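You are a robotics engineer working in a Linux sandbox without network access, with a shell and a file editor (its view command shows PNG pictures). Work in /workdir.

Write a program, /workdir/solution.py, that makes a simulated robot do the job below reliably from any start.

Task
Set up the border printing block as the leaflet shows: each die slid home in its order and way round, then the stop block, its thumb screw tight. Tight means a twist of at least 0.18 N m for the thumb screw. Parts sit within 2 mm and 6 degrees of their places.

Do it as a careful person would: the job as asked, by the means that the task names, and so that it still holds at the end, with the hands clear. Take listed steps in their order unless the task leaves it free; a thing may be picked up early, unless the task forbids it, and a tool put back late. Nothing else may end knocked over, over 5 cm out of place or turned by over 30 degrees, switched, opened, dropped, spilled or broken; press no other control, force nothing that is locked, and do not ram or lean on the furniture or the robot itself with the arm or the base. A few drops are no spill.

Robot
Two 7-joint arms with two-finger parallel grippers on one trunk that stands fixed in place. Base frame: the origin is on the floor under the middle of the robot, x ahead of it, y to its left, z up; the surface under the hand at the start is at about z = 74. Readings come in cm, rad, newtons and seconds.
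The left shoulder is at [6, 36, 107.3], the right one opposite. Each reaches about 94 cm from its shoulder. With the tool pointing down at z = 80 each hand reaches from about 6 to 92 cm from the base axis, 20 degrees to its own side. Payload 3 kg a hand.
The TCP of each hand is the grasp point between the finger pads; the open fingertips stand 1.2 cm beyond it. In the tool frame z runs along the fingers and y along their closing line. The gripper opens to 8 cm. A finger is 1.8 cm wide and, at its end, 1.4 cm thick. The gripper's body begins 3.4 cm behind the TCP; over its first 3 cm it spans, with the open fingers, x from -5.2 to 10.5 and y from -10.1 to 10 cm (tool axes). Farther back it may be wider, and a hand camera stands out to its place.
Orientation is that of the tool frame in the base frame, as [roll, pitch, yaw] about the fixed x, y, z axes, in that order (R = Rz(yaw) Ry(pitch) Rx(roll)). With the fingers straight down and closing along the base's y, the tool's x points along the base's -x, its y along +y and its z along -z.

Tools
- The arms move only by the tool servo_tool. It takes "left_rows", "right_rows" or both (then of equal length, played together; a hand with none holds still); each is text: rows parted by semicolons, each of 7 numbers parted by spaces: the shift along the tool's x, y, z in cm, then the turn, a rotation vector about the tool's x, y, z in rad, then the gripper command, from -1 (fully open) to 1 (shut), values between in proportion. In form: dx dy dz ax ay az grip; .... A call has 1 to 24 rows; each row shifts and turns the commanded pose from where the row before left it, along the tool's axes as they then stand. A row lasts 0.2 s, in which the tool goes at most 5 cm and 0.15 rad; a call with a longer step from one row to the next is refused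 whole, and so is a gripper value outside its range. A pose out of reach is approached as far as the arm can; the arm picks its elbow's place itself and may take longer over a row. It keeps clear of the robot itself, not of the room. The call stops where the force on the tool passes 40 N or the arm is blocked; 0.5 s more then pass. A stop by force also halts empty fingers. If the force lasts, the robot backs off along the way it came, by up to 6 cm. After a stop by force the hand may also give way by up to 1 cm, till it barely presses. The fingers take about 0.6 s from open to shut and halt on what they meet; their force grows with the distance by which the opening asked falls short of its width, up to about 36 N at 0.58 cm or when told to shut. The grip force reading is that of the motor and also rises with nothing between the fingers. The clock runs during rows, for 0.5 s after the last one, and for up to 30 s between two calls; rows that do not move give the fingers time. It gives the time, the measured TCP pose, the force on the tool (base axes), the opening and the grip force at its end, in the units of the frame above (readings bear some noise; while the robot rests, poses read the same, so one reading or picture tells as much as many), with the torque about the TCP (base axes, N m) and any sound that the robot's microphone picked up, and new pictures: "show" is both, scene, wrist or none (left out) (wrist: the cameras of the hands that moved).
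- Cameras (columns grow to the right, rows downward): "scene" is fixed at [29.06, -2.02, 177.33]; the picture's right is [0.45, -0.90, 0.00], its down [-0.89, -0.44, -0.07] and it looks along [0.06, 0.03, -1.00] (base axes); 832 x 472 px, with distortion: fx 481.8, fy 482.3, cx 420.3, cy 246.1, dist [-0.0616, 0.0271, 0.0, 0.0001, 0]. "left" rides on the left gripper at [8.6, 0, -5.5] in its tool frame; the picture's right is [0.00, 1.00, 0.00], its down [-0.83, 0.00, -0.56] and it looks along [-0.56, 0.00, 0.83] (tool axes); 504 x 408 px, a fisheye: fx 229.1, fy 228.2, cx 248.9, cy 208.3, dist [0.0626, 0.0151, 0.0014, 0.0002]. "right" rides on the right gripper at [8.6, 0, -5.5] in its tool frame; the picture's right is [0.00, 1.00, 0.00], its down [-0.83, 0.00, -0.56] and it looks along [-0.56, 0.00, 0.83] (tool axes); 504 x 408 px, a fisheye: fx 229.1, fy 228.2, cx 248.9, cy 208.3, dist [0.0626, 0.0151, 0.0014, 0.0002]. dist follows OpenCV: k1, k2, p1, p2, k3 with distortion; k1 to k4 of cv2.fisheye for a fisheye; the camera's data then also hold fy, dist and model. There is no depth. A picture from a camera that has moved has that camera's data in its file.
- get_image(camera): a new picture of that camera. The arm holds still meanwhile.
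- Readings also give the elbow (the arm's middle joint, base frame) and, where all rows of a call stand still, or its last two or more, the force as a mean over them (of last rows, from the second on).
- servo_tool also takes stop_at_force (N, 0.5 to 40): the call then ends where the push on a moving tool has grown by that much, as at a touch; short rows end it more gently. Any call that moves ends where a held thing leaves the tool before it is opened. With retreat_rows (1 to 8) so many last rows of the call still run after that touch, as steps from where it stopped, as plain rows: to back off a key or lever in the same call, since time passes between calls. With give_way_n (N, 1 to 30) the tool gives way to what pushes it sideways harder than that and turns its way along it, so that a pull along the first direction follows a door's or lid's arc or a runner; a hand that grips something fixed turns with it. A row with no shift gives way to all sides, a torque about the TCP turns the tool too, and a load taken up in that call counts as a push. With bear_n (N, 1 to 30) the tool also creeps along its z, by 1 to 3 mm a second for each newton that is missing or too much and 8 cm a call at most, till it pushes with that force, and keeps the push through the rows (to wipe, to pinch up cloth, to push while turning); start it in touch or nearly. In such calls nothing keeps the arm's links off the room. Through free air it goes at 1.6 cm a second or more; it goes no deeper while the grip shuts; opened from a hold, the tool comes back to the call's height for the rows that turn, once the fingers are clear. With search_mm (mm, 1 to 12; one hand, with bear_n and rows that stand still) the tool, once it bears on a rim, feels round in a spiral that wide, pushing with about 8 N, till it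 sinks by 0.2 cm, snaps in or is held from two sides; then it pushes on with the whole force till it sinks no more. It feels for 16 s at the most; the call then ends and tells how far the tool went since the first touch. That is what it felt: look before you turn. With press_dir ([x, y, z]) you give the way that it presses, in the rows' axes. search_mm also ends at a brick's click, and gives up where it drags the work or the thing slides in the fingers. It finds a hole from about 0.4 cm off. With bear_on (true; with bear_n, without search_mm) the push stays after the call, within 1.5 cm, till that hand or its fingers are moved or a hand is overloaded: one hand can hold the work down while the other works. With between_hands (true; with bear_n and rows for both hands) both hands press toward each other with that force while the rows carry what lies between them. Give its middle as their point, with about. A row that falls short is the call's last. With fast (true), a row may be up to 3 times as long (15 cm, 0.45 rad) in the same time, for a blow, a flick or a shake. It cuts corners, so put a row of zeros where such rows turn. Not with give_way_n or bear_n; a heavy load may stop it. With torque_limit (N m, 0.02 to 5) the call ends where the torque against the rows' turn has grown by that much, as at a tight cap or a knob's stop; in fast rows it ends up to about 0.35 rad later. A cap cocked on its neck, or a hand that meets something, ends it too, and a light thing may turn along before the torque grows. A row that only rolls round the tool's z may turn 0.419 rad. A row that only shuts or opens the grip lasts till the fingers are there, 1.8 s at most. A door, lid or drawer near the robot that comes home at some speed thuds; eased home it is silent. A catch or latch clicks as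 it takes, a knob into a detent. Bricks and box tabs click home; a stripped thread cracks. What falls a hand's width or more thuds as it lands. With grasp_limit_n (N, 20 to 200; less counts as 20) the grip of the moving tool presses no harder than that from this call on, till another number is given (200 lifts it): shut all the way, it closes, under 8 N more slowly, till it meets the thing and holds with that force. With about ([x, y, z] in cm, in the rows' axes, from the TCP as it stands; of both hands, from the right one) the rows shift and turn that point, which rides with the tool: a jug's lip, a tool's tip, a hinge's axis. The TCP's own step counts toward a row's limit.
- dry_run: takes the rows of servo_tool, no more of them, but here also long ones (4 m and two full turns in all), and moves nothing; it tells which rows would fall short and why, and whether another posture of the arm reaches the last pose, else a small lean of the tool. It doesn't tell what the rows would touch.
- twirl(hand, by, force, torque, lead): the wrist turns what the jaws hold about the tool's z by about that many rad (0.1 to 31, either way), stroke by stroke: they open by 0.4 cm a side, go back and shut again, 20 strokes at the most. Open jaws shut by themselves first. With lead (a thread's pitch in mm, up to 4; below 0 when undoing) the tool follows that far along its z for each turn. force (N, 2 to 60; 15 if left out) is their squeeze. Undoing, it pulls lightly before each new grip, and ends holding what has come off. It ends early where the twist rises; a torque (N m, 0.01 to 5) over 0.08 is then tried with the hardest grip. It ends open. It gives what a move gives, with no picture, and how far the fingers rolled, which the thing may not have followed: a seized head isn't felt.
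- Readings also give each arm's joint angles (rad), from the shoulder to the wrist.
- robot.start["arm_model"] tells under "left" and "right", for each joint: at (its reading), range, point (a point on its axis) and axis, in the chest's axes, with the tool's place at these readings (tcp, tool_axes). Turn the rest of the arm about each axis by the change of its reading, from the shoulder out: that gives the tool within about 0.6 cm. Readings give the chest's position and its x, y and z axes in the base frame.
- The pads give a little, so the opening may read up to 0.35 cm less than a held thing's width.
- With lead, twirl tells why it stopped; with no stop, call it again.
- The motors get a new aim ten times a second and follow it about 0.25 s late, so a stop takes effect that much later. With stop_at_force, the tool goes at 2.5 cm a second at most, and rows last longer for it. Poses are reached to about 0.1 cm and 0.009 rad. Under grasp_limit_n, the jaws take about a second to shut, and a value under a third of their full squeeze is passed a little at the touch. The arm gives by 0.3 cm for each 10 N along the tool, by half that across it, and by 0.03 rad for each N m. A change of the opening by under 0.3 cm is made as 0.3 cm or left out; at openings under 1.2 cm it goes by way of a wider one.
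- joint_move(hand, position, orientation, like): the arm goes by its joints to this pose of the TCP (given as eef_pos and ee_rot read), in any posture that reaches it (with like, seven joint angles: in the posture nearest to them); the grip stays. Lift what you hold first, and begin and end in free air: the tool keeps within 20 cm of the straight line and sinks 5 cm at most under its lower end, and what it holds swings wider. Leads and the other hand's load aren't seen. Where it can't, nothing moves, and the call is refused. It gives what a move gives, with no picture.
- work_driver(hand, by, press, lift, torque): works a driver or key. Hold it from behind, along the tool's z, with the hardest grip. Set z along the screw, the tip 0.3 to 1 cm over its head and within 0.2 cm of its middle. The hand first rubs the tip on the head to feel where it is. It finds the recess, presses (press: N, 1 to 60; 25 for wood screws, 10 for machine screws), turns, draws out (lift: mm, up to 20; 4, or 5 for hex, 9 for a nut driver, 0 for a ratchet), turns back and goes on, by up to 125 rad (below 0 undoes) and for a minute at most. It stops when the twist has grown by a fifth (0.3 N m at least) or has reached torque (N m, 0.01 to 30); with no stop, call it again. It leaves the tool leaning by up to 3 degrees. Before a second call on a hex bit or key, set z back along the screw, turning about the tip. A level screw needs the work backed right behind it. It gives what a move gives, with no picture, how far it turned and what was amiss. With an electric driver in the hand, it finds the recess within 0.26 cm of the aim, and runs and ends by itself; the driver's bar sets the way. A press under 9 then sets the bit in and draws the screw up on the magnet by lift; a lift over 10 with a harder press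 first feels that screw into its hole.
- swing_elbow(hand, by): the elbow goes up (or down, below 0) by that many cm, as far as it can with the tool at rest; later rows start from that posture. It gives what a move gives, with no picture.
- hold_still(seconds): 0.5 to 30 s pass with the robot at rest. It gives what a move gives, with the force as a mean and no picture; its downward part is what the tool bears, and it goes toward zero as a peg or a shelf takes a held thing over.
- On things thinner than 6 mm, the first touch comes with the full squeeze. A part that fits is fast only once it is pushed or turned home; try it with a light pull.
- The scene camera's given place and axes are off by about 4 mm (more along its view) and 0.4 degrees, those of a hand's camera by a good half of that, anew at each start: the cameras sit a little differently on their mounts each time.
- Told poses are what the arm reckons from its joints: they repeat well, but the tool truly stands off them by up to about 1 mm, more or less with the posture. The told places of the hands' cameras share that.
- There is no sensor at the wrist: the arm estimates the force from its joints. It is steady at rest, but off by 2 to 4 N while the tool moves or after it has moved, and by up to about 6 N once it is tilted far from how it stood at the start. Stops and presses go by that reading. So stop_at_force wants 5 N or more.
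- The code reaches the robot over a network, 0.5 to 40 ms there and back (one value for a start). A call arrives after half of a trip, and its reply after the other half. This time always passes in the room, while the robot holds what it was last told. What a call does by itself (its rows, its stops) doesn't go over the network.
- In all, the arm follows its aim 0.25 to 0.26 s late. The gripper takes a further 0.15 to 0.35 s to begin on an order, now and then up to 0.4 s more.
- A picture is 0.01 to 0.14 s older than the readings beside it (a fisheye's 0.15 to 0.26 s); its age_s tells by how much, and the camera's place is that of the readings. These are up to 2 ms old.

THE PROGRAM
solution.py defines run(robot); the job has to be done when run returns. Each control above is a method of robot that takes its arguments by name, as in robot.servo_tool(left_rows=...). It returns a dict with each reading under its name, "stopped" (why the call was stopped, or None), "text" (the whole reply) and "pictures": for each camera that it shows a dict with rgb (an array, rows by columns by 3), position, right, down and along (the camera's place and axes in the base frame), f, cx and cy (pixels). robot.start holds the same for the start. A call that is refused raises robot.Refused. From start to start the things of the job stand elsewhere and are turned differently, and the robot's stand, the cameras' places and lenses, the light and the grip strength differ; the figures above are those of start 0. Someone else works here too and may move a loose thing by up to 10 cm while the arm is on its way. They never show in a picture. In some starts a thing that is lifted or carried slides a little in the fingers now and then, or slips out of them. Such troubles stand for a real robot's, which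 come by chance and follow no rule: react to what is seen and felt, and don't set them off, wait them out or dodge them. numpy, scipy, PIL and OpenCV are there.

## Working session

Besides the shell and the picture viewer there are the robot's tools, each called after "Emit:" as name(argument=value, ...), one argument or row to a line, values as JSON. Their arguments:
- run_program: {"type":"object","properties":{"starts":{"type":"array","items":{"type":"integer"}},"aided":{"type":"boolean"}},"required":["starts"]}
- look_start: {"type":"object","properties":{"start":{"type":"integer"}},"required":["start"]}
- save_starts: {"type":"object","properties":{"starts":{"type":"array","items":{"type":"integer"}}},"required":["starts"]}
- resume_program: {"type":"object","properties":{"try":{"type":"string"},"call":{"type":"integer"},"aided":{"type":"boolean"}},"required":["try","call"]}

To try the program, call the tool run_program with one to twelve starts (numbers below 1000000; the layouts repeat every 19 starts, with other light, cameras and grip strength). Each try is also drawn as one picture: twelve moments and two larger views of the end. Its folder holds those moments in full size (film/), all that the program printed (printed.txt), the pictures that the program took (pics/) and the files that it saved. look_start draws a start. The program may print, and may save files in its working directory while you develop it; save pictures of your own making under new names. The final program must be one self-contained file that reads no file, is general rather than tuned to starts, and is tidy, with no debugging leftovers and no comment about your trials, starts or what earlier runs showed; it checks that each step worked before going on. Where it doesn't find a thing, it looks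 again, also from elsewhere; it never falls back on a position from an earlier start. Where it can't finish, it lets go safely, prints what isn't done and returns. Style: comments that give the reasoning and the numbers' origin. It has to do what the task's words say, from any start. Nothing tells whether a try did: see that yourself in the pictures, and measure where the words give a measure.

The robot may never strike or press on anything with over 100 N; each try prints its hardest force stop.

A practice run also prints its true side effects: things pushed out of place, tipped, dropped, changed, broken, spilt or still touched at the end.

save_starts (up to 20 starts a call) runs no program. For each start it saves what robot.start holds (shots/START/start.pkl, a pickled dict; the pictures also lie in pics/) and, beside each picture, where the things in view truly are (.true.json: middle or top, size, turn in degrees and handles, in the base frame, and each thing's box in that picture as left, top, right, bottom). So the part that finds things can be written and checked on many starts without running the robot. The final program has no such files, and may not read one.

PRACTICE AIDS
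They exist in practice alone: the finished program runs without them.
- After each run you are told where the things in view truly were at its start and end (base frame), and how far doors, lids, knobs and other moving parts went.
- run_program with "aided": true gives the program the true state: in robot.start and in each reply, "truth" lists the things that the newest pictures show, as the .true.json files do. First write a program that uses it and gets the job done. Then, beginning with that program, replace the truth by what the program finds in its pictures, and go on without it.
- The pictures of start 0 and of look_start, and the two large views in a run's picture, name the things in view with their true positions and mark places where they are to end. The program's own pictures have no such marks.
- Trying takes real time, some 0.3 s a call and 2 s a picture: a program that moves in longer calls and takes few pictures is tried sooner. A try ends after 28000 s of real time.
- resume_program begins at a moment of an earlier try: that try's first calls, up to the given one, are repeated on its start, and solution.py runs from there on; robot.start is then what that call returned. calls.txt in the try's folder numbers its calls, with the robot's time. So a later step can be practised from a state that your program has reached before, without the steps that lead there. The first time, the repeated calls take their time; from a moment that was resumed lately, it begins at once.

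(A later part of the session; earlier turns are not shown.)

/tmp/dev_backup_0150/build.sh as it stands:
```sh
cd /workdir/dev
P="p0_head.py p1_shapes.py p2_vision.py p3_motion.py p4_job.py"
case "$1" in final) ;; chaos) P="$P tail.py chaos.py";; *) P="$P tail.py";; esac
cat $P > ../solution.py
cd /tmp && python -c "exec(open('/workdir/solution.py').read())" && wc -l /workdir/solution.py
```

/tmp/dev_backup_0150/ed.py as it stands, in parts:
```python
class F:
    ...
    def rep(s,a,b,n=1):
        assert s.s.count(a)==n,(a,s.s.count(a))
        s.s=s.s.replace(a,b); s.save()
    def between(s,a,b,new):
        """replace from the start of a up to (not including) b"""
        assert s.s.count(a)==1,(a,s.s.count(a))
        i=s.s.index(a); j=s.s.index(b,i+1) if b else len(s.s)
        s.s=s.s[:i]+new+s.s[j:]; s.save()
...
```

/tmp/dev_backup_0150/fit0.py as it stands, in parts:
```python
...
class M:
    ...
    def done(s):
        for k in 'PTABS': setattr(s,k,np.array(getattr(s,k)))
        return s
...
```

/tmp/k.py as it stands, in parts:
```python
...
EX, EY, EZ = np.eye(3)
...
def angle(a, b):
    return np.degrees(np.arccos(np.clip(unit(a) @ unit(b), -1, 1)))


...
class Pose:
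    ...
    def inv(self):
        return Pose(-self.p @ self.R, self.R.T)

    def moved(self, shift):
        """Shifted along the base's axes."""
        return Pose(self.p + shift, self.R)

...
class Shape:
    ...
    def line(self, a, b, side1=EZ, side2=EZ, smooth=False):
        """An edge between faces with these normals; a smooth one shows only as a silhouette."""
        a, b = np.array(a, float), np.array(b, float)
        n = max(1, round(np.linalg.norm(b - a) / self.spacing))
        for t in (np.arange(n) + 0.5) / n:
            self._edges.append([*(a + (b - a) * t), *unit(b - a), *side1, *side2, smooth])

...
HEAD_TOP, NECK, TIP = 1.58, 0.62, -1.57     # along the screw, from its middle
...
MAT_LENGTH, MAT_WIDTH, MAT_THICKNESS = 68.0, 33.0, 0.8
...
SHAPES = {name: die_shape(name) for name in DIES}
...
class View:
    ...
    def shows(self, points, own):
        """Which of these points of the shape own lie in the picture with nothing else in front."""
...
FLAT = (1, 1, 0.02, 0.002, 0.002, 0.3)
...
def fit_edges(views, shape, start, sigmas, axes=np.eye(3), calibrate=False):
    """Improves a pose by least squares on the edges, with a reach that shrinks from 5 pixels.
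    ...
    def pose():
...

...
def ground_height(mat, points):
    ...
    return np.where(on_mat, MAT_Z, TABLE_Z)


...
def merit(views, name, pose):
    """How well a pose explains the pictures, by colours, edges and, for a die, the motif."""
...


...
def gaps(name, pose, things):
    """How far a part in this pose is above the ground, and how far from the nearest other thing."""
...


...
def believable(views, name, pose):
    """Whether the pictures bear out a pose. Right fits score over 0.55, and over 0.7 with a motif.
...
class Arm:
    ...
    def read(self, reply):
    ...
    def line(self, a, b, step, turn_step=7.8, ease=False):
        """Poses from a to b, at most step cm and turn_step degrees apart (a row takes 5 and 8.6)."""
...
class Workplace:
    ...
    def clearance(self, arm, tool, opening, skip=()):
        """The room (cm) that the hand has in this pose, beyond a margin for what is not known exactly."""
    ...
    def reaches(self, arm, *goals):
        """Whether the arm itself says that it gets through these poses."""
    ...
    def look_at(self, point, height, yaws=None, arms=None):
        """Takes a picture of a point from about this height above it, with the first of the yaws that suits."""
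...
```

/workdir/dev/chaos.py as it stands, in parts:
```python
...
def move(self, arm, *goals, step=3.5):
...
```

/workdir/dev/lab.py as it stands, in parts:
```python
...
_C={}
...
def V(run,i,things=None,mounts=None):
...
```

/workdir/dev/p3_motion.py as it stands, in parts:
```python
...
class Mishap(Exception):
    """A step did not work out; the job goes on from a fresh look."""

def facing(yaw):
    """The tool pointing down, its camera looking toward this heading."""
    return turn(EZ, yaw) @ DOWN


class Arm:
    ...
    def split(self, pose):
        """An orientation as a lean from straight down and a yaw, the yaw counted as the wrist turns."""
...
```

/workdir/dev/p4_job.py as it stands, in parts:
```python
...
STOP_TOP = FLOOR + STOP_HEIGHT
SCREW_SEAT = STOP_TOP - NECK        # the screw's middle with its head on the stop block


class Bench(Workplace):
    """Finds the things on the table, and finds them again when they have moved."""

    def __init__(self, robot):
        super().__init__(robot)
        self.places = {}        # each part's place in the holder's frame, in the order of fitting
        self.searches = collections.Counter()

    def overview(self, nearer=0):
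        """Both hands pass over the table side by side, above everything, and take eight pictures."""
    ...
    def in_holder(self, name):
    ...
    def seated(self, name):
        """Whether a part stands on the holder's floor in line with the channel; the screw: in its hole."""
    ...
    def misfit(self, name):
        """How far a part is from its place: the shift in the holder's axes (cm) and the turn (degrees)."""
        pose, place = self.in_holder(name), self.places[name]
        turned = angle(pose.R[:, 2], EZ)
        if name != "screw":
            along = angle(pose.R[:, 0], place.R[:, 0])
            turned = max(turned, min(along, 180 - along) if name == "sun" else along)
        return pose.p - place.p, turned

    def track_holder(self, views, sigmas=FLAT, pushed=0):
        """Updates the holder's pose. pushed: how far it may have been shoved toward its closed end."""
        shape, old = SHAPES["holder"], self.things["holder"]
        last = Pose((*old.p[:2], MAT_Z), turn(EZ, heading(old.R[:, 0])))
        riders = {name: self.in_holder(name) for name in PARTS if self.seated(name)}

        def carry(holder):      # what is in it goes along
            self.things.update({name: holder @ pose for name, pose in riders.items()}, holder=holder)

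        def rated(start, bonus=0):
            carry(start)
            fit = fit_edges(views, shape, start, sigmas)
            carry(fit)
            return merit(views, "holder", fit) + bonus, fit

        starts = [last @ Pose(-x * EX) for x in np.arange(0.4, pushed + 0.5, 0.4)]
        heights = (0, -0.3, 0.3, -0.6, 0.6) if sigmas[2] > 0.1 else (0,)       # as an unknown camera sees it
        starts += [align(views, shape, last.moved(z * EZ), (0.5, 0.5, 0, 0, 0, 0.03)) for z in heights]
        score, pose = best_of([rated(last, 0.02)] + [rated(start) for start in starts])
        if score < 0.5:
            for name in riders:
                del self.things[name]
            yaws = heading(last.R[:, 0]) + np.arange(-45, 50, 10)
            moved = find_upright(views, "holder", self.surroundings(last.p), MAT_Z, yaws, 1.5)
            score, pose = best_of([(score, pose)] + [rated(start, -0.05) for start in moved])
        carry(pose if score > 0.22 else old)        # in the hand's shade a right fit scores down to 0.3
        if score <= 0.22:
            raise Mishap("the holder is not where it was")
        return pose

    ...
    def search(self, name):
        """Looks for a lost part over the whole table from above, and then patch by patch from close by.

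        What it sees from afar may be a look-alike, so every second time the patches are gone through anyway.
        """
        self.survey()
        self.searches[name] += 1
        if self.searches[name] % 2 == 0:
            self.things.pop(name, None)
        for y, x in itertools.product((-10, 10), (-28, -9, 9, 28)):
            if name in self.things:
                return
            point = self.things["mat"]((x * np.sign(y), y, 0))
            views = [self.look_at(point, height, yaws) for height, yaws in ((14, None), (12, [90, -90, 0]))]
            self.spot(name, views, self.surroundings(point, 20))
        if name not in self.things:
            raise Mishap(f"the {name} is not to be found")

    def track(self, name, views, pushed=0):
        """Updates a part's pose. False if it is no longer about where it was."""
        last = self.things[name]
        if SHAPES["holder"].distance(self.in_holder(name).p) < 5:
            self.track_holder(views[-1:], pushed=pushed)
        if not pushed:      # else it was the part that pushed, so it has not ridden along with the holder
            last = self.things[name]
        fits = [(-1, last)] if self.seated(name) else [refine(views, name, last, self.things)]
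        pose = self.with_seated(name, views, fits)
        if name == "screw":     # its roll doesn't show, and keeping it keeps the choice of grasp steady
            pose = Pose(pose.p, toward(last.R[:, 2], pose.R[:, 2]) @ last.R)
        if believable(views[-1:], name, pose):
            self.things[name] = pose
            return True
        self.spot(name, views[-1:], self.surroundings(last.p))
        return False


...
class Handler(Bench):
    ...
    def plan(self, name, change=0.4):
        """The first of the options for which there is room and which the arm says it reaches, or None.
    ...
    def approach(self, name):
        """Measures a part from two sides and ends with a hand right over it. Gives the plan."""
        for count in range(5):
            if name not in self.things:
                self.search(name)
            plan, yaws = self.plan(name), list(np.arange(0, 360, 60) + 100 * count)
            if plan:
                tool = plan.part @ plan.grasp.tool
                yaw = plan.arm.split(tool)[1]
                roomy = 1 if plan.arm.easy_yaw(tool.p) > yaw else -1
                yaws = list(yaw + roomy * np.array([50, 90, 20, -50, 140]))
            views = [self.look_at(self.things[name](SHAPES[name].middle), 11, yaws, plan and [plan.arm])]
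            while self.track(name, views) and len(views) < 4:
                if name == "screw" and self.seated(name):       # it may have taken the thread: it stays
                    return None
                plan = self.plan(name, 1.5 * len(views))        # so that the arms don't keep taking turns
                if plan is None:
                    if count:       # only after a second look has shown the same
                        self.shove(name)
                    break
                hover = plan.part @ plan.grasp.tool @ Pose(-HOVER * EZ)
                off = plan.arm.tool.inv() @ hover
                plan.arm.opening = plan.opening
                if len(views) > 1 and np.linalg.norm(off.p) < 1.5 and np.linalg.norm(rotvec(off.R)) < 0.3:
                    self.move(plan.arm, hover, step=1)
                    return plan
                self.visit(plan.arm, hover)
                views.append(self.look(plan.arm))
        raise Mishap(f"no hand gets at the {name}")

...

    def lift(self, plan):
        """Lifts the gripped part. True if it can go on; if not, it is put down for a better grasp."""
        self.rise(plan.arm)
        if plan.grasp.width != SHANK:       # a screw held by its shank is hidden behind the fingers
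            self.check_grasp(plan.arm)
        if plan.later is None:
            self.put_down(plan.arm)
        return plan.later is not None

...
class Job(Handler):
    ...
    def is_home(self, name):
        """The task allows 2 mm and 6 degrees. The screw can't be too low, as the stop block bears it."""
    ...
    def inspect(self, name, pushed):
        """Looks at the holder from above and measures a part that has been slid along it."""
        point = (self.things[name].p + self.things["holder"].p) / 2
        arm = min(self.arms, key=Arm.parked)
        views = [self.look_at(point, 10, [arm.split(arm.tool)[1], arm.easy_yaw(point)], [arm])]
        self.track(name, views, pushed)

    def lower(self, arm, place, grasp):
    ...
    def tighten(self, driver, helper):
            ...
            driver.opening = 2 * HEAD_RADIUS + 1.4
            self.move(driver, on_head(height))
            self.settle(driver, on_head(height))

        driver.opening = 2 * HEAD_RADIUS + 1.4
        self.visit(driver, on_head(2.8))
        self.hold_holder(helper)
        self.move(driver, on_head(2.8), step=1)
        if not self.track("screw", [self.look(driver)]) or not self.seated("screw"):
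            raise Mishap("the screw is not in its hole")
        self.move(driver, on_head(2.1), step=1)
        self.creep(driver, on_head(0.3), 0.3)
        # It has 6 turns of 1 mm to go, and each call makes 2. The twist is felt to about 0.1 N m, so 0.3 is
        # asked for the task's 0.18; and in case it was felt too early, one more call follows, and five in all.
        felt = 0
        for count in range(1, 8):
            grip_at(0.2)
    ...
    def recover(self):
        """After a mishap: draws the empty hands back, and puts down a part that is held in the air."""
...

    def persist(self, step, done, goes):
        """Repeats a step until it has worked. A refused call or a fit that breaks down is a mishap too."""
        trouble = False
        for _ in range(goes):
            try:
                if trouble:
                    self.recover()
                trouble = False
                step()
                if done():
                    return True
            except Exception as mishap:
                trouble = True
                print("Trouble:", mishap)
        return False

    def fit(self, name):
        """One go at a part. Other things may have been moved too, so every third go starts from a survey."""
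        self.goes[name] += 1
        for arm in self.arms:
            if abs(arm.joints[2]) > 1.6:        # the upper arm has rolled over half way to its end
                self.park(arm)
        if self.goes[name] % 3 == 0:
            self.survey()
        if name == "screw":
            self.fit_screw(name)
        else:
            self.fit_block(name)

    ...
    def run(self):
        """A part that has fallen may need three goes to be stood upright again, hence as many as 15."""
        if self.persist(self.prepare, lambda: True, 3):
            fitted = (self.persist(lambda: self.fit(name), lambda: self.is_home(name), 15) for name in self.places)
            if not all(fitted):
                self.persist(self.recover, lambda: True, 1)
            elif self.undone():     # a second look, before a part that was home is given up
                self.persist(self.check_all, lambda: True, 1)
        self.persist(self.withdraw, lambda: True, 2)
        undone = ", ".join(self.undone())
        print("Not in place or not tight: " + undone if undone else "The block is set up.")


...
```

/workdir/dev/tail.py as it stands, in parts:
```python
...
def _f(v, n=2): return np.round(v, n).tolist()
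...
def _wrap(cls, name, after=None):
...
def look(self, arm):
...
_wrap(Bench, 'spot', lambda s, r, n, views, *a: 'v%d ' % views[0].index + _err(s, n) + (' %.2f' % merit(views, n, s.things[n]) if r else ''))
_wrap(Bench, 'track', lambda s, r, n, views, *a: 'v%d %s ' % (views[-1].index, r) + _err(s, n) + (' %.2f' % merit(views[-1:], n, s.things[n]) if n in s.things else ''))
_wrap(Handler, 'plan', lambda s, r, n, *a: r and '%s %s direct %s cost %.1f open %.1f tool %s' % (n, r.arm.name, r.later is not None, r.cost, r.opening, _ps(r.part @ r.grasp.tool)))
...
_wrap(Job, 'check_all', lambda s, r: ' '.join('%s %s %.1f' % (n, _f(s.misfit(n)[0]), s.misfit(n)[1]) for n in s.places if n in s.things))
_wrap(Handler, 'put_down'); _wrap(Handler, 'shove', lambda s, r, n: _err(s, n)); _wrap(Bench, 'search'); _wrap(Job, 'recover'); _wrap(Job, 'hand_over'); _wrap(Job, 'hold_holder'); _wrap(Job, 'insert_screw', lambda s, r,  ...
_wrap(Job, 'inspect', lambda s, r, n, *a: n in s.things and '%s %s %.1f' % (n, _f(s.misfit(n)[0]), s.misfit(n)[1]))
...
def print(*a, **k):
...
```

```bash
cd /workdir && grep -c "not to be found" runs/*/printed.txt | grep -v ":0" | while IFS=: read f n; do echo "$f $n $(grep -E 'set up|Not in place' $f)"; done; echo; grep -c "no hand gets" runs/*/printed.txt | grep -v ":0" | while IFS=: read f n; do echo "$f $n $(grep -E 'set up|Not in place' $f)"; done; echo; for f in runs/0[234]*/dev.txt; do n=$(grep -c "\] search" $f); [ $n -gt 0 ] && echo "$f search $n"; done | tr '\n' ';'; cat dev/chaos.py; cat dev/ed.py
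```

```text
runs/050_start120/printed.txt 14 Not in place or not tight: sun, stop, screw

runs/009_start3/printed.txt 1 
runs/010_start3/printed.txt 1 
runs/011_start5/printed.txt 3 
runs/011_start8/printed.txt 1 
runs/014_start42/printed.txt 9 Not in place or not tight: sun, stop, screw
runs/020_start52/printed.txt 8 Not in place or not tight: screw
runs/020_start57/printed.txt 8 Not in place or not tight: screw
runs/020_start58/printed.txt 8 Not in place or not tight: screw
runs/020_start59/printed.txt 6 Not in place or not tight: fish, elephant, leaf, sun, stop, screw
runs/025_start60/printed.txt 14 Not in place or not tight: screw
runs/030_start89/printed.txt 11 Not in place or not tight: screw
runs/050_start117/printed.txt 15 Not in place or not tight: sun, stop, screw

runs/020_start59/dev.txt search 25;runs/025_start64/dev.txt search 1;runs/026_start71/dev.txt search 1;runs/029_start82/dev.txt search 1;runs/030_start89/dev.txt search 24;runs/048_start309/dev.txt search 1;
# ---- development only: drop parts on purpose, to practise the recovery ----
_move = Workplace.move
_drops = collections.Counter(); _rng = []
def move(self, arm, *goals, step=3.5):
    if not _rng: _rng.append(np.random.default_rng(int(abs(self.robot.start['left_eef_pos'][0]) * 100) + int(np.sum(self.robot.start['pictures']['scene']['rgb'][::50, ::50]))))
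    rng = _rng[0]
    poses = arm.through(list(goals), step, ease=True)
    name = arm.holds
    odds = {'screw': 0.45, 'stop': 0.25}.get(name, 0.05)
    if name and step == 3.5 and not self.other(arm).holds and len(poses) > 6 and _drops[name] < 1 + (name == 'screw') and self.things[name].p[2] > 77.5 and rng.random() < odds:
        _drops[name] += 1
        k = int(len(poses) * rng.uniform(0.3, 1) ** 0.7) - 3
        if k > 0: self.play({arm: poses[:k]})
        k = max(k, 0)
        arm.opening = arm.width + 1.2
        part = (poses[k:] + poses[-1:] * 5)[:5]
        rows = arm.rows(part)
        arm.read(self.robot.servo_tool(**{arm.name + '_rows': rows}))
        dbg('CHAOS', name, _ps(arm.tool))
        self.fingers(arm, 0)
        raise Mishap('chaos did not drop')
    return _move(self, arm, *goals, step=step)
Workplace.move = move
class F:
    def __init__(s,p): s.p='/workdir/dev/'+p; s.s=open(s.p).read()
    def rep(s,a,b,n=1):
        assert s.s.count(a)==n,(a,s.s.count(a))
        s.s=s.s.replace(a,b); s.save()
    def between(s,a,b,new):
        """replace from the start of a up to (not including) b"""
        assert s.s.count(a)==1,(a,s.s.count(a))
        i=s.s.index(a); j=s.s.index(b,i+1) if b else len(s.s)
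        s.s=s.s[:i]+new+s.s[j:]; s.save()
    def save(s): open(s.p,'w').write(s.s)
```

```bash
cd /workdir && for f in runs/*/printed.txt; do grep -q "is set up" $f && grep Trouble $f | uniq -c | awk -v f=$f '$1>=3{print f,$0}'; done; cat > dev/e50.py <<'E'
exec(open('/workdir/dev/ed.py').read())
f=F('p4_job.py')
f.rep('''SCREW_SEAT = STOP_TOP - NECK        # the screw's middle with its head on the stop block

''','''SCREW_SEAT = STOP_TOP - NECK        # the screw's middle with its head on the stop block


def mismatch(name, a, b):
    """The shift (cm) and the turn (degrees) between two poses of a part, as far as its symmetry lets them show."""
    turned = angle(a.R[:, 2], b.R[:, 2])
    if name != "screw":
        along = angle(a.R[:, 0], b.R[:, 0])
        turned = max(turned, min(along, 180 - along) if name == "sun" else along)
    return a.p - b.p, turned

''')
f.between('''        pose, place = self.in_holder(name), self.places[name]
        turned''','''    def track_holder''','''        return mismatch(name, self.in_holder(name), self.places[name])

''')
f.rep('''    def track(self, name, views, pushed=0):
        """Updates a part's pose. False if it is no longer about where it was."""
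''','''    def track(self, name, views, pushed=0, known=False):
        """Updates a part's pose. False if it is no longer about where it was.

        known: it has just been seen from close by, or let go. Sheen or shade may then spoil its colours in
        the last picture, as long as the fit stays on it. Where a part has gone, that fit scores below 0.
        """
''')
f.rep('''        if believable(views[-1:], name, pose):
            self.things[name] = pose
''','''        shift, turned = mismatch(name, pose, last)
        unmoved = known and np.linalg.norm(shift) < 0.4 and turned < 12
        if believable(views[-1:], name, pose) or unmoved and merit(views[-1:], name, pose) > 0.25:
            self.things[name] = pose
''')
f.rep('''                yaws = list(yaw + roomy * np.array([50, 90, 20, -50, 140]))
''','''                yaws = list(yaw + roomy * np.roll([50, 90, 20, -50, 140], -count))      # each time from elsewhere
''')
f.rep('''            while self.track(name, views) and len(views) < 4:''','''            while self.track(name, views, known=len(views) > 1) and len(views) < 4:''')
f.rep('''        self.track(name, views, pushed)
''','''        self.track(name, views, pushed, known=True)
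''')
f.rep('''        if not self.track("screw", [self.look(driver)]) or not self.seated("screw"):''','''        if not self.track("screw", [self.look(driver)], known=True) or not self.seated("screw"):''')
f.rep('''    def lift(self, plan):
        """Lifts the gripped part. True if it can go on; if not, it is put down for a better grasp."""
''','''    def draw_in(self, arm):
        """Takes a gripped part away from the table's edge before it is raised, so that it can't fall off.

        The edge lies about 4 cm before the mat. The part is brought 9 cm in from the mat's rim, as low as
        there is room.
        """
        mat = self.things["mat"]
        inward = mat.R[:, 1] * np.sign(mat.R[:, 1] @ mat.p)
        lacking = (mat.p - self.things[arm.holds].p) @ inward - (MAT_WIDTH / 2 - 9)
        for up, aside in itertools.product((1, 2, 4), (0, 0.6, -0.6, 1.2, -1.2)) if lacking > 1 else ():
            raised = arm.tool.moved(EZ * up)
            goal = raised.moved(lacking * (inward + aside * mat.R[:, 0]))
            if (all(self.clearance(arm, pose, arm.width) > 0.5 for pose in arm.line(raised, goal, 1))
                    and self.reaches(arm, raised, goal)):
                self.move(arm, raised, goal, step=1.5)
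                return

    def lift(self, plan):
        """Lifts the gripped part. True if it can go on; if not, it is put down for a better grasp."""
        self.draw_in(plan.arm)
''')
f.between('''    def persist(self''','''    def fit(self, name):''','''    def persist(self, step, done, goes):
        """Repeats a step until it has worked, or has gone wrong in the same way five times running.

        A refused call or a fit that breaks down is a mishap too.
        """
        troubles = [None]
        while len(troubles) <= goes and not (troubles[-1] and troubles[-5:].count(troubles[-1]) == 5):
            try:
                if troubles[-1]:
                    self.recover()
                step()
                if done():
                    return True
                troubles.append(None)
            except Exception as mishap:
                troubles.append(repr(mishap))
                print("Trouble:", mishap)
        return False

''')
f.rep('''            views = [self.look_at(point, height, yaws) for height, yaws in ((14, None), (12, [90, -90, 0]))]
''','''            anew = list(np.array([90, -90, 0]) + 50 * (self.searches[name] - 1))
            views = [self.look_at(point, 14), self.look_at(point, 12, anew)]
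''')
t=F('tail.py')
t.rep("lambda s, r, n, views, *a: 'v%d %s '","lambda s, r, n, views, *a, **k: 'v%d %s '")
t.rep("_wrap(Handler, 'put_down');","_wrap(Handler, 'put_down'); _wrap(Handler, 'draw_in', lambda s, r, a: _f(a.tool.p));")
E
python3 dev/e50.py && sh dev/build.sh && awk 'length>118' dev/p*.py
```

```text
runs/025_start64/printed.txt       4 Trouble: the screw slipped out
runs/026_start62/printed.txt       5 Trouble: the screw slipped out
runs/026_start71/printed.txt       3 Trouble: the screw slipped out
runs/048_start304/printed.txt       4 Trouble: the screw slipped out
2222 /workdir/solution.py
```

```bash
cd /workdir && cat > dev/e51.py <<'E'
exec(open('/workdir/dev/ed.py').read())
f=F('p4_job.py')
f.between('''    def persist(self''','''    def fit(self, name):''','''    def persist(self, step, done, goes):
        """Repeats a step until it has worked. A refused call or a fit that breaks down is a mishap too."""
        trouble, impasses = False, 0
        for _ in range(goes):
            try:
                if trouble:
                    self.recover()
                trouble = False
                step()
                if done():
                    return True
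            except Exception as mishap:
                print("Trouble:", mishap)
                trouble = True
                impasses += isinstance(mishap, Impasse)
                if impasses == 4:       # each of them has already taken many looks
                    break
        return False

''')
f.rep('raise Mishap(f"the {name} is not to be found")','raise Impasse(f"the {name} is not to be found")')
f.rep('raise Mishap(f"no hand gets at the {name}")','raise Impasse(f"no hand gets at the {name}")')
f.rep('hence as many as 15."""','hence as many as 20."""')
f.rep('lambda: self.is_home(name), 15)','lambda: self.is_home(name), 20)')
g=F('p3_motion.py')
g.rep('''def facing(yaw):''','''class Impasse(Mishap):
    """A part is out of sight or out of reach, which more goes will hardly change."""


def facing(yaw):''')
E
python3 dev/e51.py && sh dev/build.sh && cd dev && cat > t24.py <<'E'
# scores of right fits and of fits on empty mat, in the pictures that track() gets
exec(open('/workdir/dev/lab.py').read())
import re,sys,random
rng=np.random.default_rng(0); out=collections.defaultdict(list)
cases=[]
for f in sorted(glob.glob('/workdir/runs/040*/dev.txt')+glob.glob('/workdir/runs/048*/dev.txt')+glob.glob('/workdir/runs/026*/dev.txt')):
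    run=f.split('/')[-2]
    for m in re.finditer(r'\] track v(\d+) True (\w+) ',open(f).read()): cases.append((run,int(m[1]),m[2]))
random.seed(1); random.shuffle(cases); cases=sorted(cases[:170])
for run,i,name in cases:
    for k in list(_C):
        if k!=run: del _C[k]
    v=V(run,i); T=v.things
    if name not in T: continue
    p=T[name]
    if p.p[2]>76.5 or T['holder'].inv()(p.p)[1]**2<9: continue
    for _ in range(20):
        a=rng.uniform(0,6.3); q=p.moved(rng.uniform(4.5,7)*np.array([np.cos(a),np.sin(a),0]))
        if gaps(name,q,T)[1]>0.5 and v.shows(q(SHAPES[name].edge),SHAPES[name]).mean()>0.7: break
    else: continue
    fit=fit_edges([v],SHAPES[name],q,FLAT)
    out[name if name in('stop','screw') else 'die'].append((round(float(merit([v],name,fit)),2),run,i,round(float(ground_height(T['mat'],q.p)),1)))
for k,v in out.items(): v.sort(); print(k,len(v),np.percentile([x[0] for x in v],[10,50,90]).round(2),v[-4:])
E
time python3 t24.py
```

```text
2226 /workdir/solution.py
die 65 [-0.57 -0.53 -0.43] [(-0.4, '026_start70', 59, 74.8), (-0.36, '026_start69', 91, 74.0), (-0.29, '026_start62', 65, 74.8), (-0.12, '040_start230', 49, 74.0)]
stop 18 [-0.56 -0.53 -0.38] [(-0.49, '026_start67', 95, 74.8), (-0.46, '048_start309', 61, 74.8), (-0.19, '026_start70', 68, 74.0), (-0.18, '048_start219', 96, 74.0)]
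screw 29 [-0.57 -0.53 -0.43] [(-0.43, '048_start219', 103, 74.8), (-0.41, '048_start314', 101, 74.0), (-0.38, '048_start300', 83, 74.8), (-0.37, '048_start314', 100, 74.0)]
real	0m30.201s
user	0m26.706s
sys	0m3.194s
```

Emit:
run_program(
  starts=[117,120,110,124],
  aided=true,
)

```text
start 117: the program ran to its end; ended at 1448 s after 470 calls; force stops 0; side effects: none; picture: runs/051_start117/film.png
truly, at the start (base frame, cm): lotus die middle [38.2, -35.6, 76.2], turned -104.0 degrees; fish die middle [29.3, 9.9, 76.1], turned -82.0 degrees; elephant die middle [44.2, -25.6, 76.2], turned 155.0 degrees; leaf die middle [38.1, 9.4, 76.2], turned -120.0 degrees; sun die middle [57.4, -3.3, 76.2], turned 117.0 degrees; stop block middle [56.7, -31.5, 75.5], turned -156.0 degrees; thumb screw middle [59.4, 5.1, 76.1], turned 83.0 degrees; die holder middle [49.5, -4.0, 76.0], turned -90.0 degrees; grey project board middle [46.5, -4.0, 74.4], turned -90.0 degrees; screw rest middle [39.5, 24.0, 75.7], turned -90.0 degrees; printing block leaflet middle [78.2, -5.2, 87.3], turned -84.0 degrees
truly, at the end (base frame, cm): lotus die middle [49.5, 7.1, 77.6], turned -90.0 degrees; fish die middle [49.6, 3.9, 77.6], turned -90.0 degrees; elephant die middle [49.6, 0.7, 77.6], turned -90.0 degrees; leaf die middle [49.6, -2.5, 77.6], turned -90.0 degrees; sun die middle [49.6, -5.7, 77.6], turned 90.0 degrees; stop block middle [49.6, -10.2, 76.9], turned -89.0 degrees; thumb screw middle [49.6, -11.7, 77.1], turned 73.0 degrees; screw rest middle [39.7, 24.0, 75.7], turned -90.0 degrees
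The leaflet shows: lotus, fish, elephant, leaf, sun
The block is set up.
clock 1448.0 calls 470 views 84

start 120: the program ran to its end; ended at 1352 s after 589 calls; force stops 0; side effects: none; picture: runs/051_start120/film.png
truly, at the start (base frame, cm): lotus die middle [50.6, -11.5, 76.2], turned -47.0 degrees; fish die middle [65.9, 6.3, 76.2], turned -103.0 degrees; elephant die middle [48.7, -27.9, 76.2], turned 135.0 degrees; leaf die middle [50.0, -1.6, 76.2], turned 19.0 degrees; sun die middle [40.5, 29.9, 76.2], turned -103.0 degrees; stop block middle [61.7, -17.9, 75.5], turned 90.0 degrees; thumb screw middle [39.5, -4.1, 76.1], turned -60.0 degrees; screw rest middle [49.5, 29.0, 75.7], turned -90.0 degrees; die holder middle [59.5, 1.0, 76.0], turned -90.0 degrees; grey project board middle [56.5, 1.0, 74.4], turned -90.0 degrees; printing block leaflet middle [90.5, -5.3, 87.3], turned -93.0 degrees
truly, at the end (base frame, cm): lotus die middle [59.8, 10.8, 77.6], turned -90.0 degrees; fish die middle [59.8, 7.6, 77.6], turned -90.0 degrees; elephant die middle [59.7, 4.3, 77.6], turned -90.0 degrees; leaf die middle [59.7, 1.1, 77.6], turned -90.0 degrees; sun die middle [59.7, -2.1, 77.6], turned -90.0 degrees; stop block middle [59.7, -6.6, 76.9], turned -91.0 degrees; thumb screw middle [59.7, -8.0, 77.1], turned 84.0 degrees; screw rest middle [49.6, 29.0, 75.7], turned -90.0 degrees
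The leaflet shows: lotus, fish, elephant, leaf, sun
Trouble: the fish slipped out
Trouble: the elephant slipped out
Trouble: the stop slipped out
The block is set up.
clock 1352.2 calls 589 views 112

start 110: the program ran to its end; ended at 963 s after 430 calls; force stops 0; side effects: none; picture: runs/051_start110/film.png
truly, at the start (base frame, cm): lotus die middle [32.1, -13.3, 76.2], turned 150.0 degrees; fish die middle [32.5, 7.5, 76.2], turned 146.0 degrees; elephant die middle [41.4, -19.4, 76.2], turned 22.0 degrees; leaf die middle [27.4, -1.8, 76.2], turned -164.0 degrees; sun die middle [25.4, 9.7, 76.2], turned -140.0 degrees; stop block middle [55.3, 2.3, 75.5], turned -119.0 degrees; thumb screw middle [54.4, 15.5, 76.1], turned 154.0 degrees; printing block leaflet middle [75.2, 0.3, 87.3], turned -83.0 degrees; die holder middle [44.5, 6.0, 76.0], turned -90.0 degrees; grey project board middle [41.5, 6.0, 74.4], turned -90.0 degrees; screw rest middle [34.5, 34.0, 75.7], turned -90.0 degrees
truly, at the end (base frame, cm): lotus die middle [44.6, 16.1, 77.6], turned -90.0 degrees; fish die middle [44.6, 12.9, 77.6], turned -91.0 degrees; elephant die middle [44.6, 9.7, 77.6], turned -91.0 degrees; leaf die middle [44.5, 6.4, 77.6], turned -91.0 degrees; sun die middle [44.5, 3.2, 77.6], turned -90.0 degrees; stop block middle [44.5, -1.3, 76.9], turned -90.0 degrees; thumb screw middle [44.5, -2.7, 77.1], turned 91.0 degrees; screw rest middle [34.5, 34.0, 75.7], turned -90.0 degrees
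The leaflet shows: lotus, fish, elephant, leaf, sun
Trouble: the fish slipped out
The block is set up.
clock 962.6 calls 430 views 82

start 124: the program ran to its end; ended at 1146 s after 536 calls; force stops 0; side effects: none; picture: runs/051_start124/film.png
truly, at the start (base frame, cm): lotus die middle [43.0, -22.9, 76.2], turned 176.0 degrees; fish die middle [25.5, 19.0, 76.2], turned 81.0 degrees; elephant die middle [42.0, -15.8, 76.2], turned -142.0 degrees; leaf die middle [57.5, 24.4, 76.2], turned 180.0 degrees; sun die middle [58.7, 4.0, 76.1], turned -106.0 degrees; stop block middle [28.4, 2.1, 75.5], turned 178.0 degrees; thumb screw middle [51.2, 10.1, 76.1], turned -84.0 degrees; die holder middle [44.5, 6.0, 76.0], turned -90.0 degrees; grey project board middle [41.5, 6.0, 74.4], turned -90.0 degrees; printing block leaflet middle [75.7, 3.1, 87.3], turned -92.0 degrees; screw rest middle [34.5, 34.0, 75.7], turned -90.0 degrees
truly, at the end (base frame, cm): lotus die middle [44.6, 16.4, 77.6], turned -91.0 degrees; fish die middle [44.5, 13.2, 77.6], turned -91.0 degrees; elephant die middle [44.5, 10.0, 77.6], turned -91.0 degrees; leaf die middle [44.5, 6.8, 77.6], turned -91.0 degrees; sun die middle [44.4, 3.5, 77.6], turned -91.0 degrees; stop block middle [44.4, -1.1, 76.9], turned -91.0 degrees; thumb screw middle [44.4, -2.4, 77.1], turned 104.0 degrees; screw rest middle [34.6, 34.0, 75.7], turned -90.0 degrees
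The leaflet shows: lotus, fish, elephant, leaf, sun
Trouble: the fish does not go down into the bay
Trouble: the sun slipped out
Trouble: the screw slipped out
The block is set up.
clock 1146.3 calls 536 views 99
```

```bash
cd /workdir; for s in 117 120 110 124; do echo "== $s"; grep -E "draw_in|STOPPED|LEANT|BUG|\] grip|Trouble|search|put_down|shove" runs/051_start$s/dev.txt | cut -c1-130 | awk '/\] grip/{g=$0; next} /draw_in/{print g " -> " $0; next} {print}' | cut -c1-150; done; grep -E "track |spot|plan" runs/051_start117/dev.txt | grep sun | cut -c1-170
```

```text
== 117
[58 123] grip lotus 2.73 at [38.25, -35.55, 77.4] (0.0s) -> [58 123] draw_in [38.25, -35.55, 77.4] (0.0s)
[108 207] grip fish 2.73 at [28.84, 9.89, 77.12] (0.0s) -> [110 212] draw_in [38.04, -1.16, 79.08] (0.0s)
[156 285] grip elephant 2.73 at [44.3, -25.55, 77.36] (0.0s) -> [156 285] draw_in [44.3, -25.55, 77.36] (0.0s)
[200 356] grip leaf 2.73 at [38.19, 9.42, 77.35] (0.0s) -> [200 356] draw_in [38.19, 9.42, 77.35] (0.0s)
[243 420] grip sun 2.73 at [57.42, -3.23, 77.45] (0.0s) -> [243 420] draw_in [57.42, -3.23, 77.45] (0.0s)
[282 477] grip stop 3.71 at [56.73, -31.54, 76.52] (0.0s) -> [282 477] draw_in [56.73, -31.54, 76.52] (0.0s)
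[319 532] grip screw 0.43 at [59.42, 6.14, 76.33] (0.0s) -> [319 532] draw_in [59.42, 6.14, 76.33] (0.0s)
[352 588] STOPPED servo_tool stopped in row 11 (right hand): the force on the tool changed by as much as was asked; the [[0.0, 0.0
[433 1256] STOPPED twirl the twist at the wrist rose to the torque asked for [[-0.2, -0.2, -1.2], 5.59, [-0.2, -0.1, -0.2], 3.94]
[447 1405] STOPPED twirl the twist at the wrist rose to the torque asked for [[-0.7, 0.7, -1.0], 5.59, [-0.6, -1.2, 0.1], 3.9]
== 120
[58 118] grip lotus 2.74 at [50.62, -11.51, 77.4] (0.0s) -> [58 118] draw_in [50.62, -11.51, 77.4] (0.0s)
[110 206] grip fish 3.14 at [65.94, 6.37, 77.05] (0.0s) -> [110 206] draw_in [65.94, 6.37, 77.05] (0.0s)
[117 219] STOPPED servo_tool stopped in row 13 (left hand): the force on the tool changed by as much as was asked; the  [[0.0, -0.
[119 223] put_down  (0.1s)
[132 239] grip fish 2.74 at [47.24, 9.62, 77.39] (0.0s) -> [134 242] draw_in [48.94, 9.67, 78.39] (0.0s)
[135 244] STOPPED servo_tool stopped in row 12 (left hand): the held thing left the tool; the commanded pose is now the [[-0.4, 0.
[135 244] PRINT Trouble: the fish slipped out
[164 326] grip fish 2.75 at [44.93, 7.76, 77.22] (0.0s) -> [166 329] draw_in [46.91, 7.76, 78.22] (0.0s)
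[176 350] put_down  (0.2s)
[190 370] grip fish 2.74 at [46.35, 9.36, 77.35] (0.0s) -> [192 373] draw_in [48.87, 9.42, 78.26] (0.0s)
[241 456] grip elephant 2.74 at [48.71, -27.9, 77.32] (0.0s) -> [241 456] draw_in [48.71, -27.9, 77.32] (0.0s)
[245 464] STOPPED servo_tool stopped in row 20 (right hand): the held thing left the tool; the commanded pose is now th [[0.6, 1.0
[245 464] PRINT Trouble: the elephant slipped out
[265 514] grip elephant 2.75 at [57.84, -13.95, 77.21] (0.0s) -> [265 514] draw_in [57.84, -13.95, 77.21] (0.0s)
[274 533] put_down  (0.2s)
[303 603] grip elephant 2.74 at [46.41, -13.17, 77.36] (0.0s) -> [305 606] draw_in [48.86, -13.14, 78.25] (0.0s)
[348 674] grip leaf 2.74 at [49.97, -1.47, 77.36] (0.0s) -> [348 674] draw_in [49.97, -1.47, 77.36] (0.0s)
[394 749] grip sun 2.74 at [40.55, 30.04, 77.33] (0.0s) -> [396 753] draw_in [48.93, 34.96, 78.3] (0.0s)
[433 811] grip stop 3.71 at [61.68, -17.75, 76.55] (0.0s) -> [433 811] draw_in [61.68, -17.75, 76.55] (0.0s)
[434 813] STOPPED servo_tool stopped in row 7 (right hand): the held thing left the tool; the commanded pose is now the [[0.7, -1.
[434 813] PRINT Trouble: the stop slipped out
[449 832] grip stop 3.71 at [61.71, -17.7, 76.58] (0.0s) -> [449 832] draw_in [61.71, -17.7, 76.58] (0.0s)
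[488 894] grip screw 0.42 at [38.74, -4.4, 76.29] (0.0s) -> [490 898] draw_in [48.04, -4.35, 77.19] (0.0s)
[523 951] STOPPED servo_tool stopped in row 6 (right hand): the force on the tool changed by as much as was asked; the  [[1.2, 0.1
[528 963] STOPPED servo_tool stopped in row 8 (right hand): the force on the tool changed by as much as was asked; the  [[0.8, 0.1
[561 1258] STOPPED twirl the twist at the wrist rose to the torque asked for [[0.8, 0.0, 0.5], 5.59, [0.8, 1.6, 0.2], 3.84]
[566 1309] STOPPED twirl the twist at the wrist rose to the torque asked for [[0.2, 0.8, -0.7], 5.59, [0.6, 1.0, -0.4], 3.85]
== 110
[58 122] grip lotus 2.74 at [32.13, -13.21, 77.27] (0.0s) -> [60 125] draw_in [34.02, -13.22, 78.25] (0.0s)
[112 212] grip fish 2.74 at [32.4, 7.48, 77.42] (0.0s) -> [114 215] draw_in [33.98, 7.5, 78.32] (0.0s)
[118 221] STOPPED servo_tool stopped in row 10 (left hand): the held thing left the tool; the commanded pose is now the [[-1.4, 0.
[118 221] PRINT Trouble: the fish slipped out
[132 239] grip fish 2.74 at [38.08, 3.75, 77.43] (0.0s) -> [132 239] draw_in [38.08, 3.75, 77.43] (0.0s)
[180 316] grip elephant 2.74 at [41.4, -19.38, 77.38] (0.0s) -> [180 316] draw_in [41.4, -19.38, 77.38] (0.0s)
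[223 384] grip leaf 2.74 at [27.29, -1.79, 77.4] (0.0s) -> [225 388] draw_in [34.01, -1.82, 78.29] (0.0s)
[264 446] grip sun 2.74 at [25.4, 9.72, 77.32] (0.0s) -> [266 450] draw_in [33.98, 9.75, 78.18] (0.0s)
[303 501] grip stop 3.72 at [55.17, 2.48, 76.61] (0.0s) -> [303 501] draw_in [55.17, 2.48, 76.61] (0.0s)
[338 548] grip screw 0.42 at [53.36, 15.61, 76.32] (0.0s) -> [338 548] draw_in [53.36, 15.61, 76.32] (0.0s)
[371 603] STOPPED servo_tool stopped in row 10 (right hand): the force on the tool changed by as much as was asked; the [[-0.9, 1.
[401 836] STOPPED twirl the twist at the wrist rose to the torque asked for [[0.1, -0.1, 0.7], 5.59, [0.9, -0.5, 0.0], 3.84]
== 124
[58 122] grip lotus 2.71 at [43.04, -22.81, 77.36] (0.0s) -> [58 122] draw_in [43.04, -22.81, 77.36] (0.0s)
[108 206] grip fish 2.71 at [25.42, 19.08, 77.32] (0.0s) -> [110 210] draw_in [33.88, 19.0, 78.29] (0.0s)
[124 235] STOPPED servo_tool stopped in row 6 (right hand): the force on the tool changed by as much as was asked; the  [[0.1, 1.4
[128 243] STOPPED servo_tool stopped in row 5 (right hand): the force on the tool changed by as much as was asked; the  [[-0.4, 1.
[132 251] STOPPED servo_tool stopped in row 5 (right hand): the force on the tool changed by as much as was asked; the  [[-0.4, 1.
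[136 258] STOPPED servo_tool stopped in row 5 (right hand): the force on the tool changed by as much as was asked; the  [[-0.5, 1.
[137 261] PRINT Trouble: the fish does not go down into the bay
[143 272] STOPPED servo_tool stopped in row 14 (right hand): the force on the tool changed by as much as was asked; the [[-0.3, 0.
[145 276] put_down  (0.2s)
[158 292] grip fish 2.71 at [52.87, -13.13, 77.34] (0.0s) -> [158 292] draw_in [52.87, -13.13, 77.34] (0.0s)
[204 365] grip elephant 2.74 at [42.01, -15.71, 77.3] (0.0s) -> [204 365] draw_in [42.01, -15.71, 77.3] (0.0s)
[248 436] grip leaf 2.71 at [57.56, 24.38, 77.3] (0.0s) -> [248 436] draw_in [57.56, 24.38, 77.3] (0.0s)
[286 495] grip sun 3.14 at [59.26, 3.95, 76.85] (0.0s) -> [286 495] draw_in [59.26, 3.95, 76.85] (0.0s)
[295 513] put_down  (0.2s)
[308 528] grip sun 2.71 at [32.28, 12.21, 77.32] (0.0s) -> [310 531] draw_in [33.87, 12.28, 78.24] (0.0s)
[311 534] STOPPED servo_tool stopped in row 13 (left hand): the held thing left the tool; the commanded pose is now the [[-0.1, 2.
[311 534] PRINT Trouble: the sun slipped out
[340 599] grip sun 2.71 at [33.92, 12.32, 77.33] (0.0s) -> [340 599] draw_in [33.92, 12.32, 77.33] (0.0s)
[381 659] grip stop 3.72 at [28.56, 2.07, 76.65] (0.0s) -> [383 662] draw_in [33.92, 2.1, 77.64] (0.0s)
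[419 713] grip screw 0.43 at [51.13, 9.05, 76.28] (0.0s) -> [419 713] draw_in [51.13, 9.05, 76.28] (0.0s)
[422 720] STOPPED servo_tool stopped in row 15 (left hand): the held thing left the tool; the commanded pose is now the [[0.9, 3.0
[422 720] PRINT Trouble: the screw slipped out
[437 743] grip screw 0.46 at [50.65, 6.43, 77.66] (0.0s) -> [437 743] draw_in [50.65, 6.43, 77.66] (0.0s)
[473 807] STOPPED servo_tool stopped in row 11 (right hand): the force on the tool changed by as much as was asked; the [[1.3, 1.5
[506 1065] STOPPED twirl the twist at the wrist rose to the torque asked for [[-0.8, 1.9, 0.2], 5.59, [0.9, 0.6, 0.2], 3.84]
[511 1101] STOPPED twirl the twist at the wrist rose to the torque asked for [[1.1, 2.4, 1.6], 5.59, [0.2, -0.5, -0.2], 3.89]
[45 77] spot v0 sun [57.45, -3.25, 74.79] [-62.3, 0.0, 0.0] ERR [0.05, 0.05, -0.05] yaw 117.0 tilt 0 1.07 (6.4s)
[231 404] plan sun right direct True cost 0.0 open 5.2 tool [57.45, -3.25, 77.34] [-62.3, 0.0, -180.0] (0.0s)
[235 408] track v54 True sun [57.51, -3.3, 74.8] [-63.5, -0.0, 0.0] ERR [0.11, -0.0, -0.05] yaw 117.0 tilt 0 0.98 (0.9s)
[236 408] plan sun right direct True cost 0.0 open 5.2 tool [57.51, -3.3, 77.35] [-63.5, -0.0, -180.0] (0.0s)
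[239 412] track v55 True sun [57.49, -3.28, 74.8] [-63.2, -0.0, 0.0] ERR [0.09, 0.02, -0.05] yaw 117.0 tilt 0 1.00 (1.3s)
[240 412] plan sun right direct True cost 0.0 open 5.2 tool [57.49, -3.28, 77.35] [-63.2, -0.0, -180.0] (0.0s)
[269 461] track v61 True sun [49.79, -5.92, 76.21] [91.9, -0.0, -0.0] ERR [0.09, -0.02, -0.04] yaw 92.0 tilt 0 1.01 (1.1s)
```

Emit:
resume_program(
  try="050_start117",
  call=245,
  aided=true,
)

```text
start 117: the program ran to its end; ended at 1261 s after 319 calls; force stops 0; side effects: none; picture: runs/052_start117/film.png
truly, at the start (base frame, cm): lotus die middle [38.2, -35.6, 76.2], turned -104.0 degrees; fish die middle [29.3, 9.9, 76.1], turned -82.0 degrees; elephant die middle [44.2, -25.6, 76.2], turned 155.0 degrees; leaf die middle [38.1, 9.4, 76.2], turned -120.0 degrees; sun die middle [57.4, -3.3, 76.2], turned 117.0 degrees; stop block middle [56.7, -31.5, 75.5], turned -156.0 degrees; thumb screw middle [59.4, 5.1, 76.1], turned 83.0 degrees; die holder middle [49.5, -4.0, 76.0], turned -90.0 degrees; grey project board middle [46.5, -4.0, 74.4], turned -90.0 degrees; screw rest middle [39.5, 24.0, 75.7], turned -90.0 degrees; printing block leaflet middle [78.2, -5.2, 87.3], turned -84.0 degrees
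truly, at the end (base frame, cm): lotus die middle [49.5, 7.4, 77.6], turned -90.0 degrees; fish die middle [49.5, 4.2, 77.6], turned -90.0 degrees; elephant die middle [49.5, 1.0, 77.6], turned -90.0 degrees; leaf die middle [49.5, -2.2, 77.6], turned -90.0 degrees; sun die middle [49.5, -5.4, 77.6], turned 90.0 degrees; stop block middle [49.5, -10.0, 76.9], turned -90.0 degrees; thumb screw middle [49.5, -11.4, 77.1], turned 82.0 degrees; screw rest middle [39.6, 24.0, 75.7], turned -90.0 degrees
The leaflet shows: lotus, fish, elephant, leaf, sun
The block is set up.
clock 1261.3 calls 319 views 57
```

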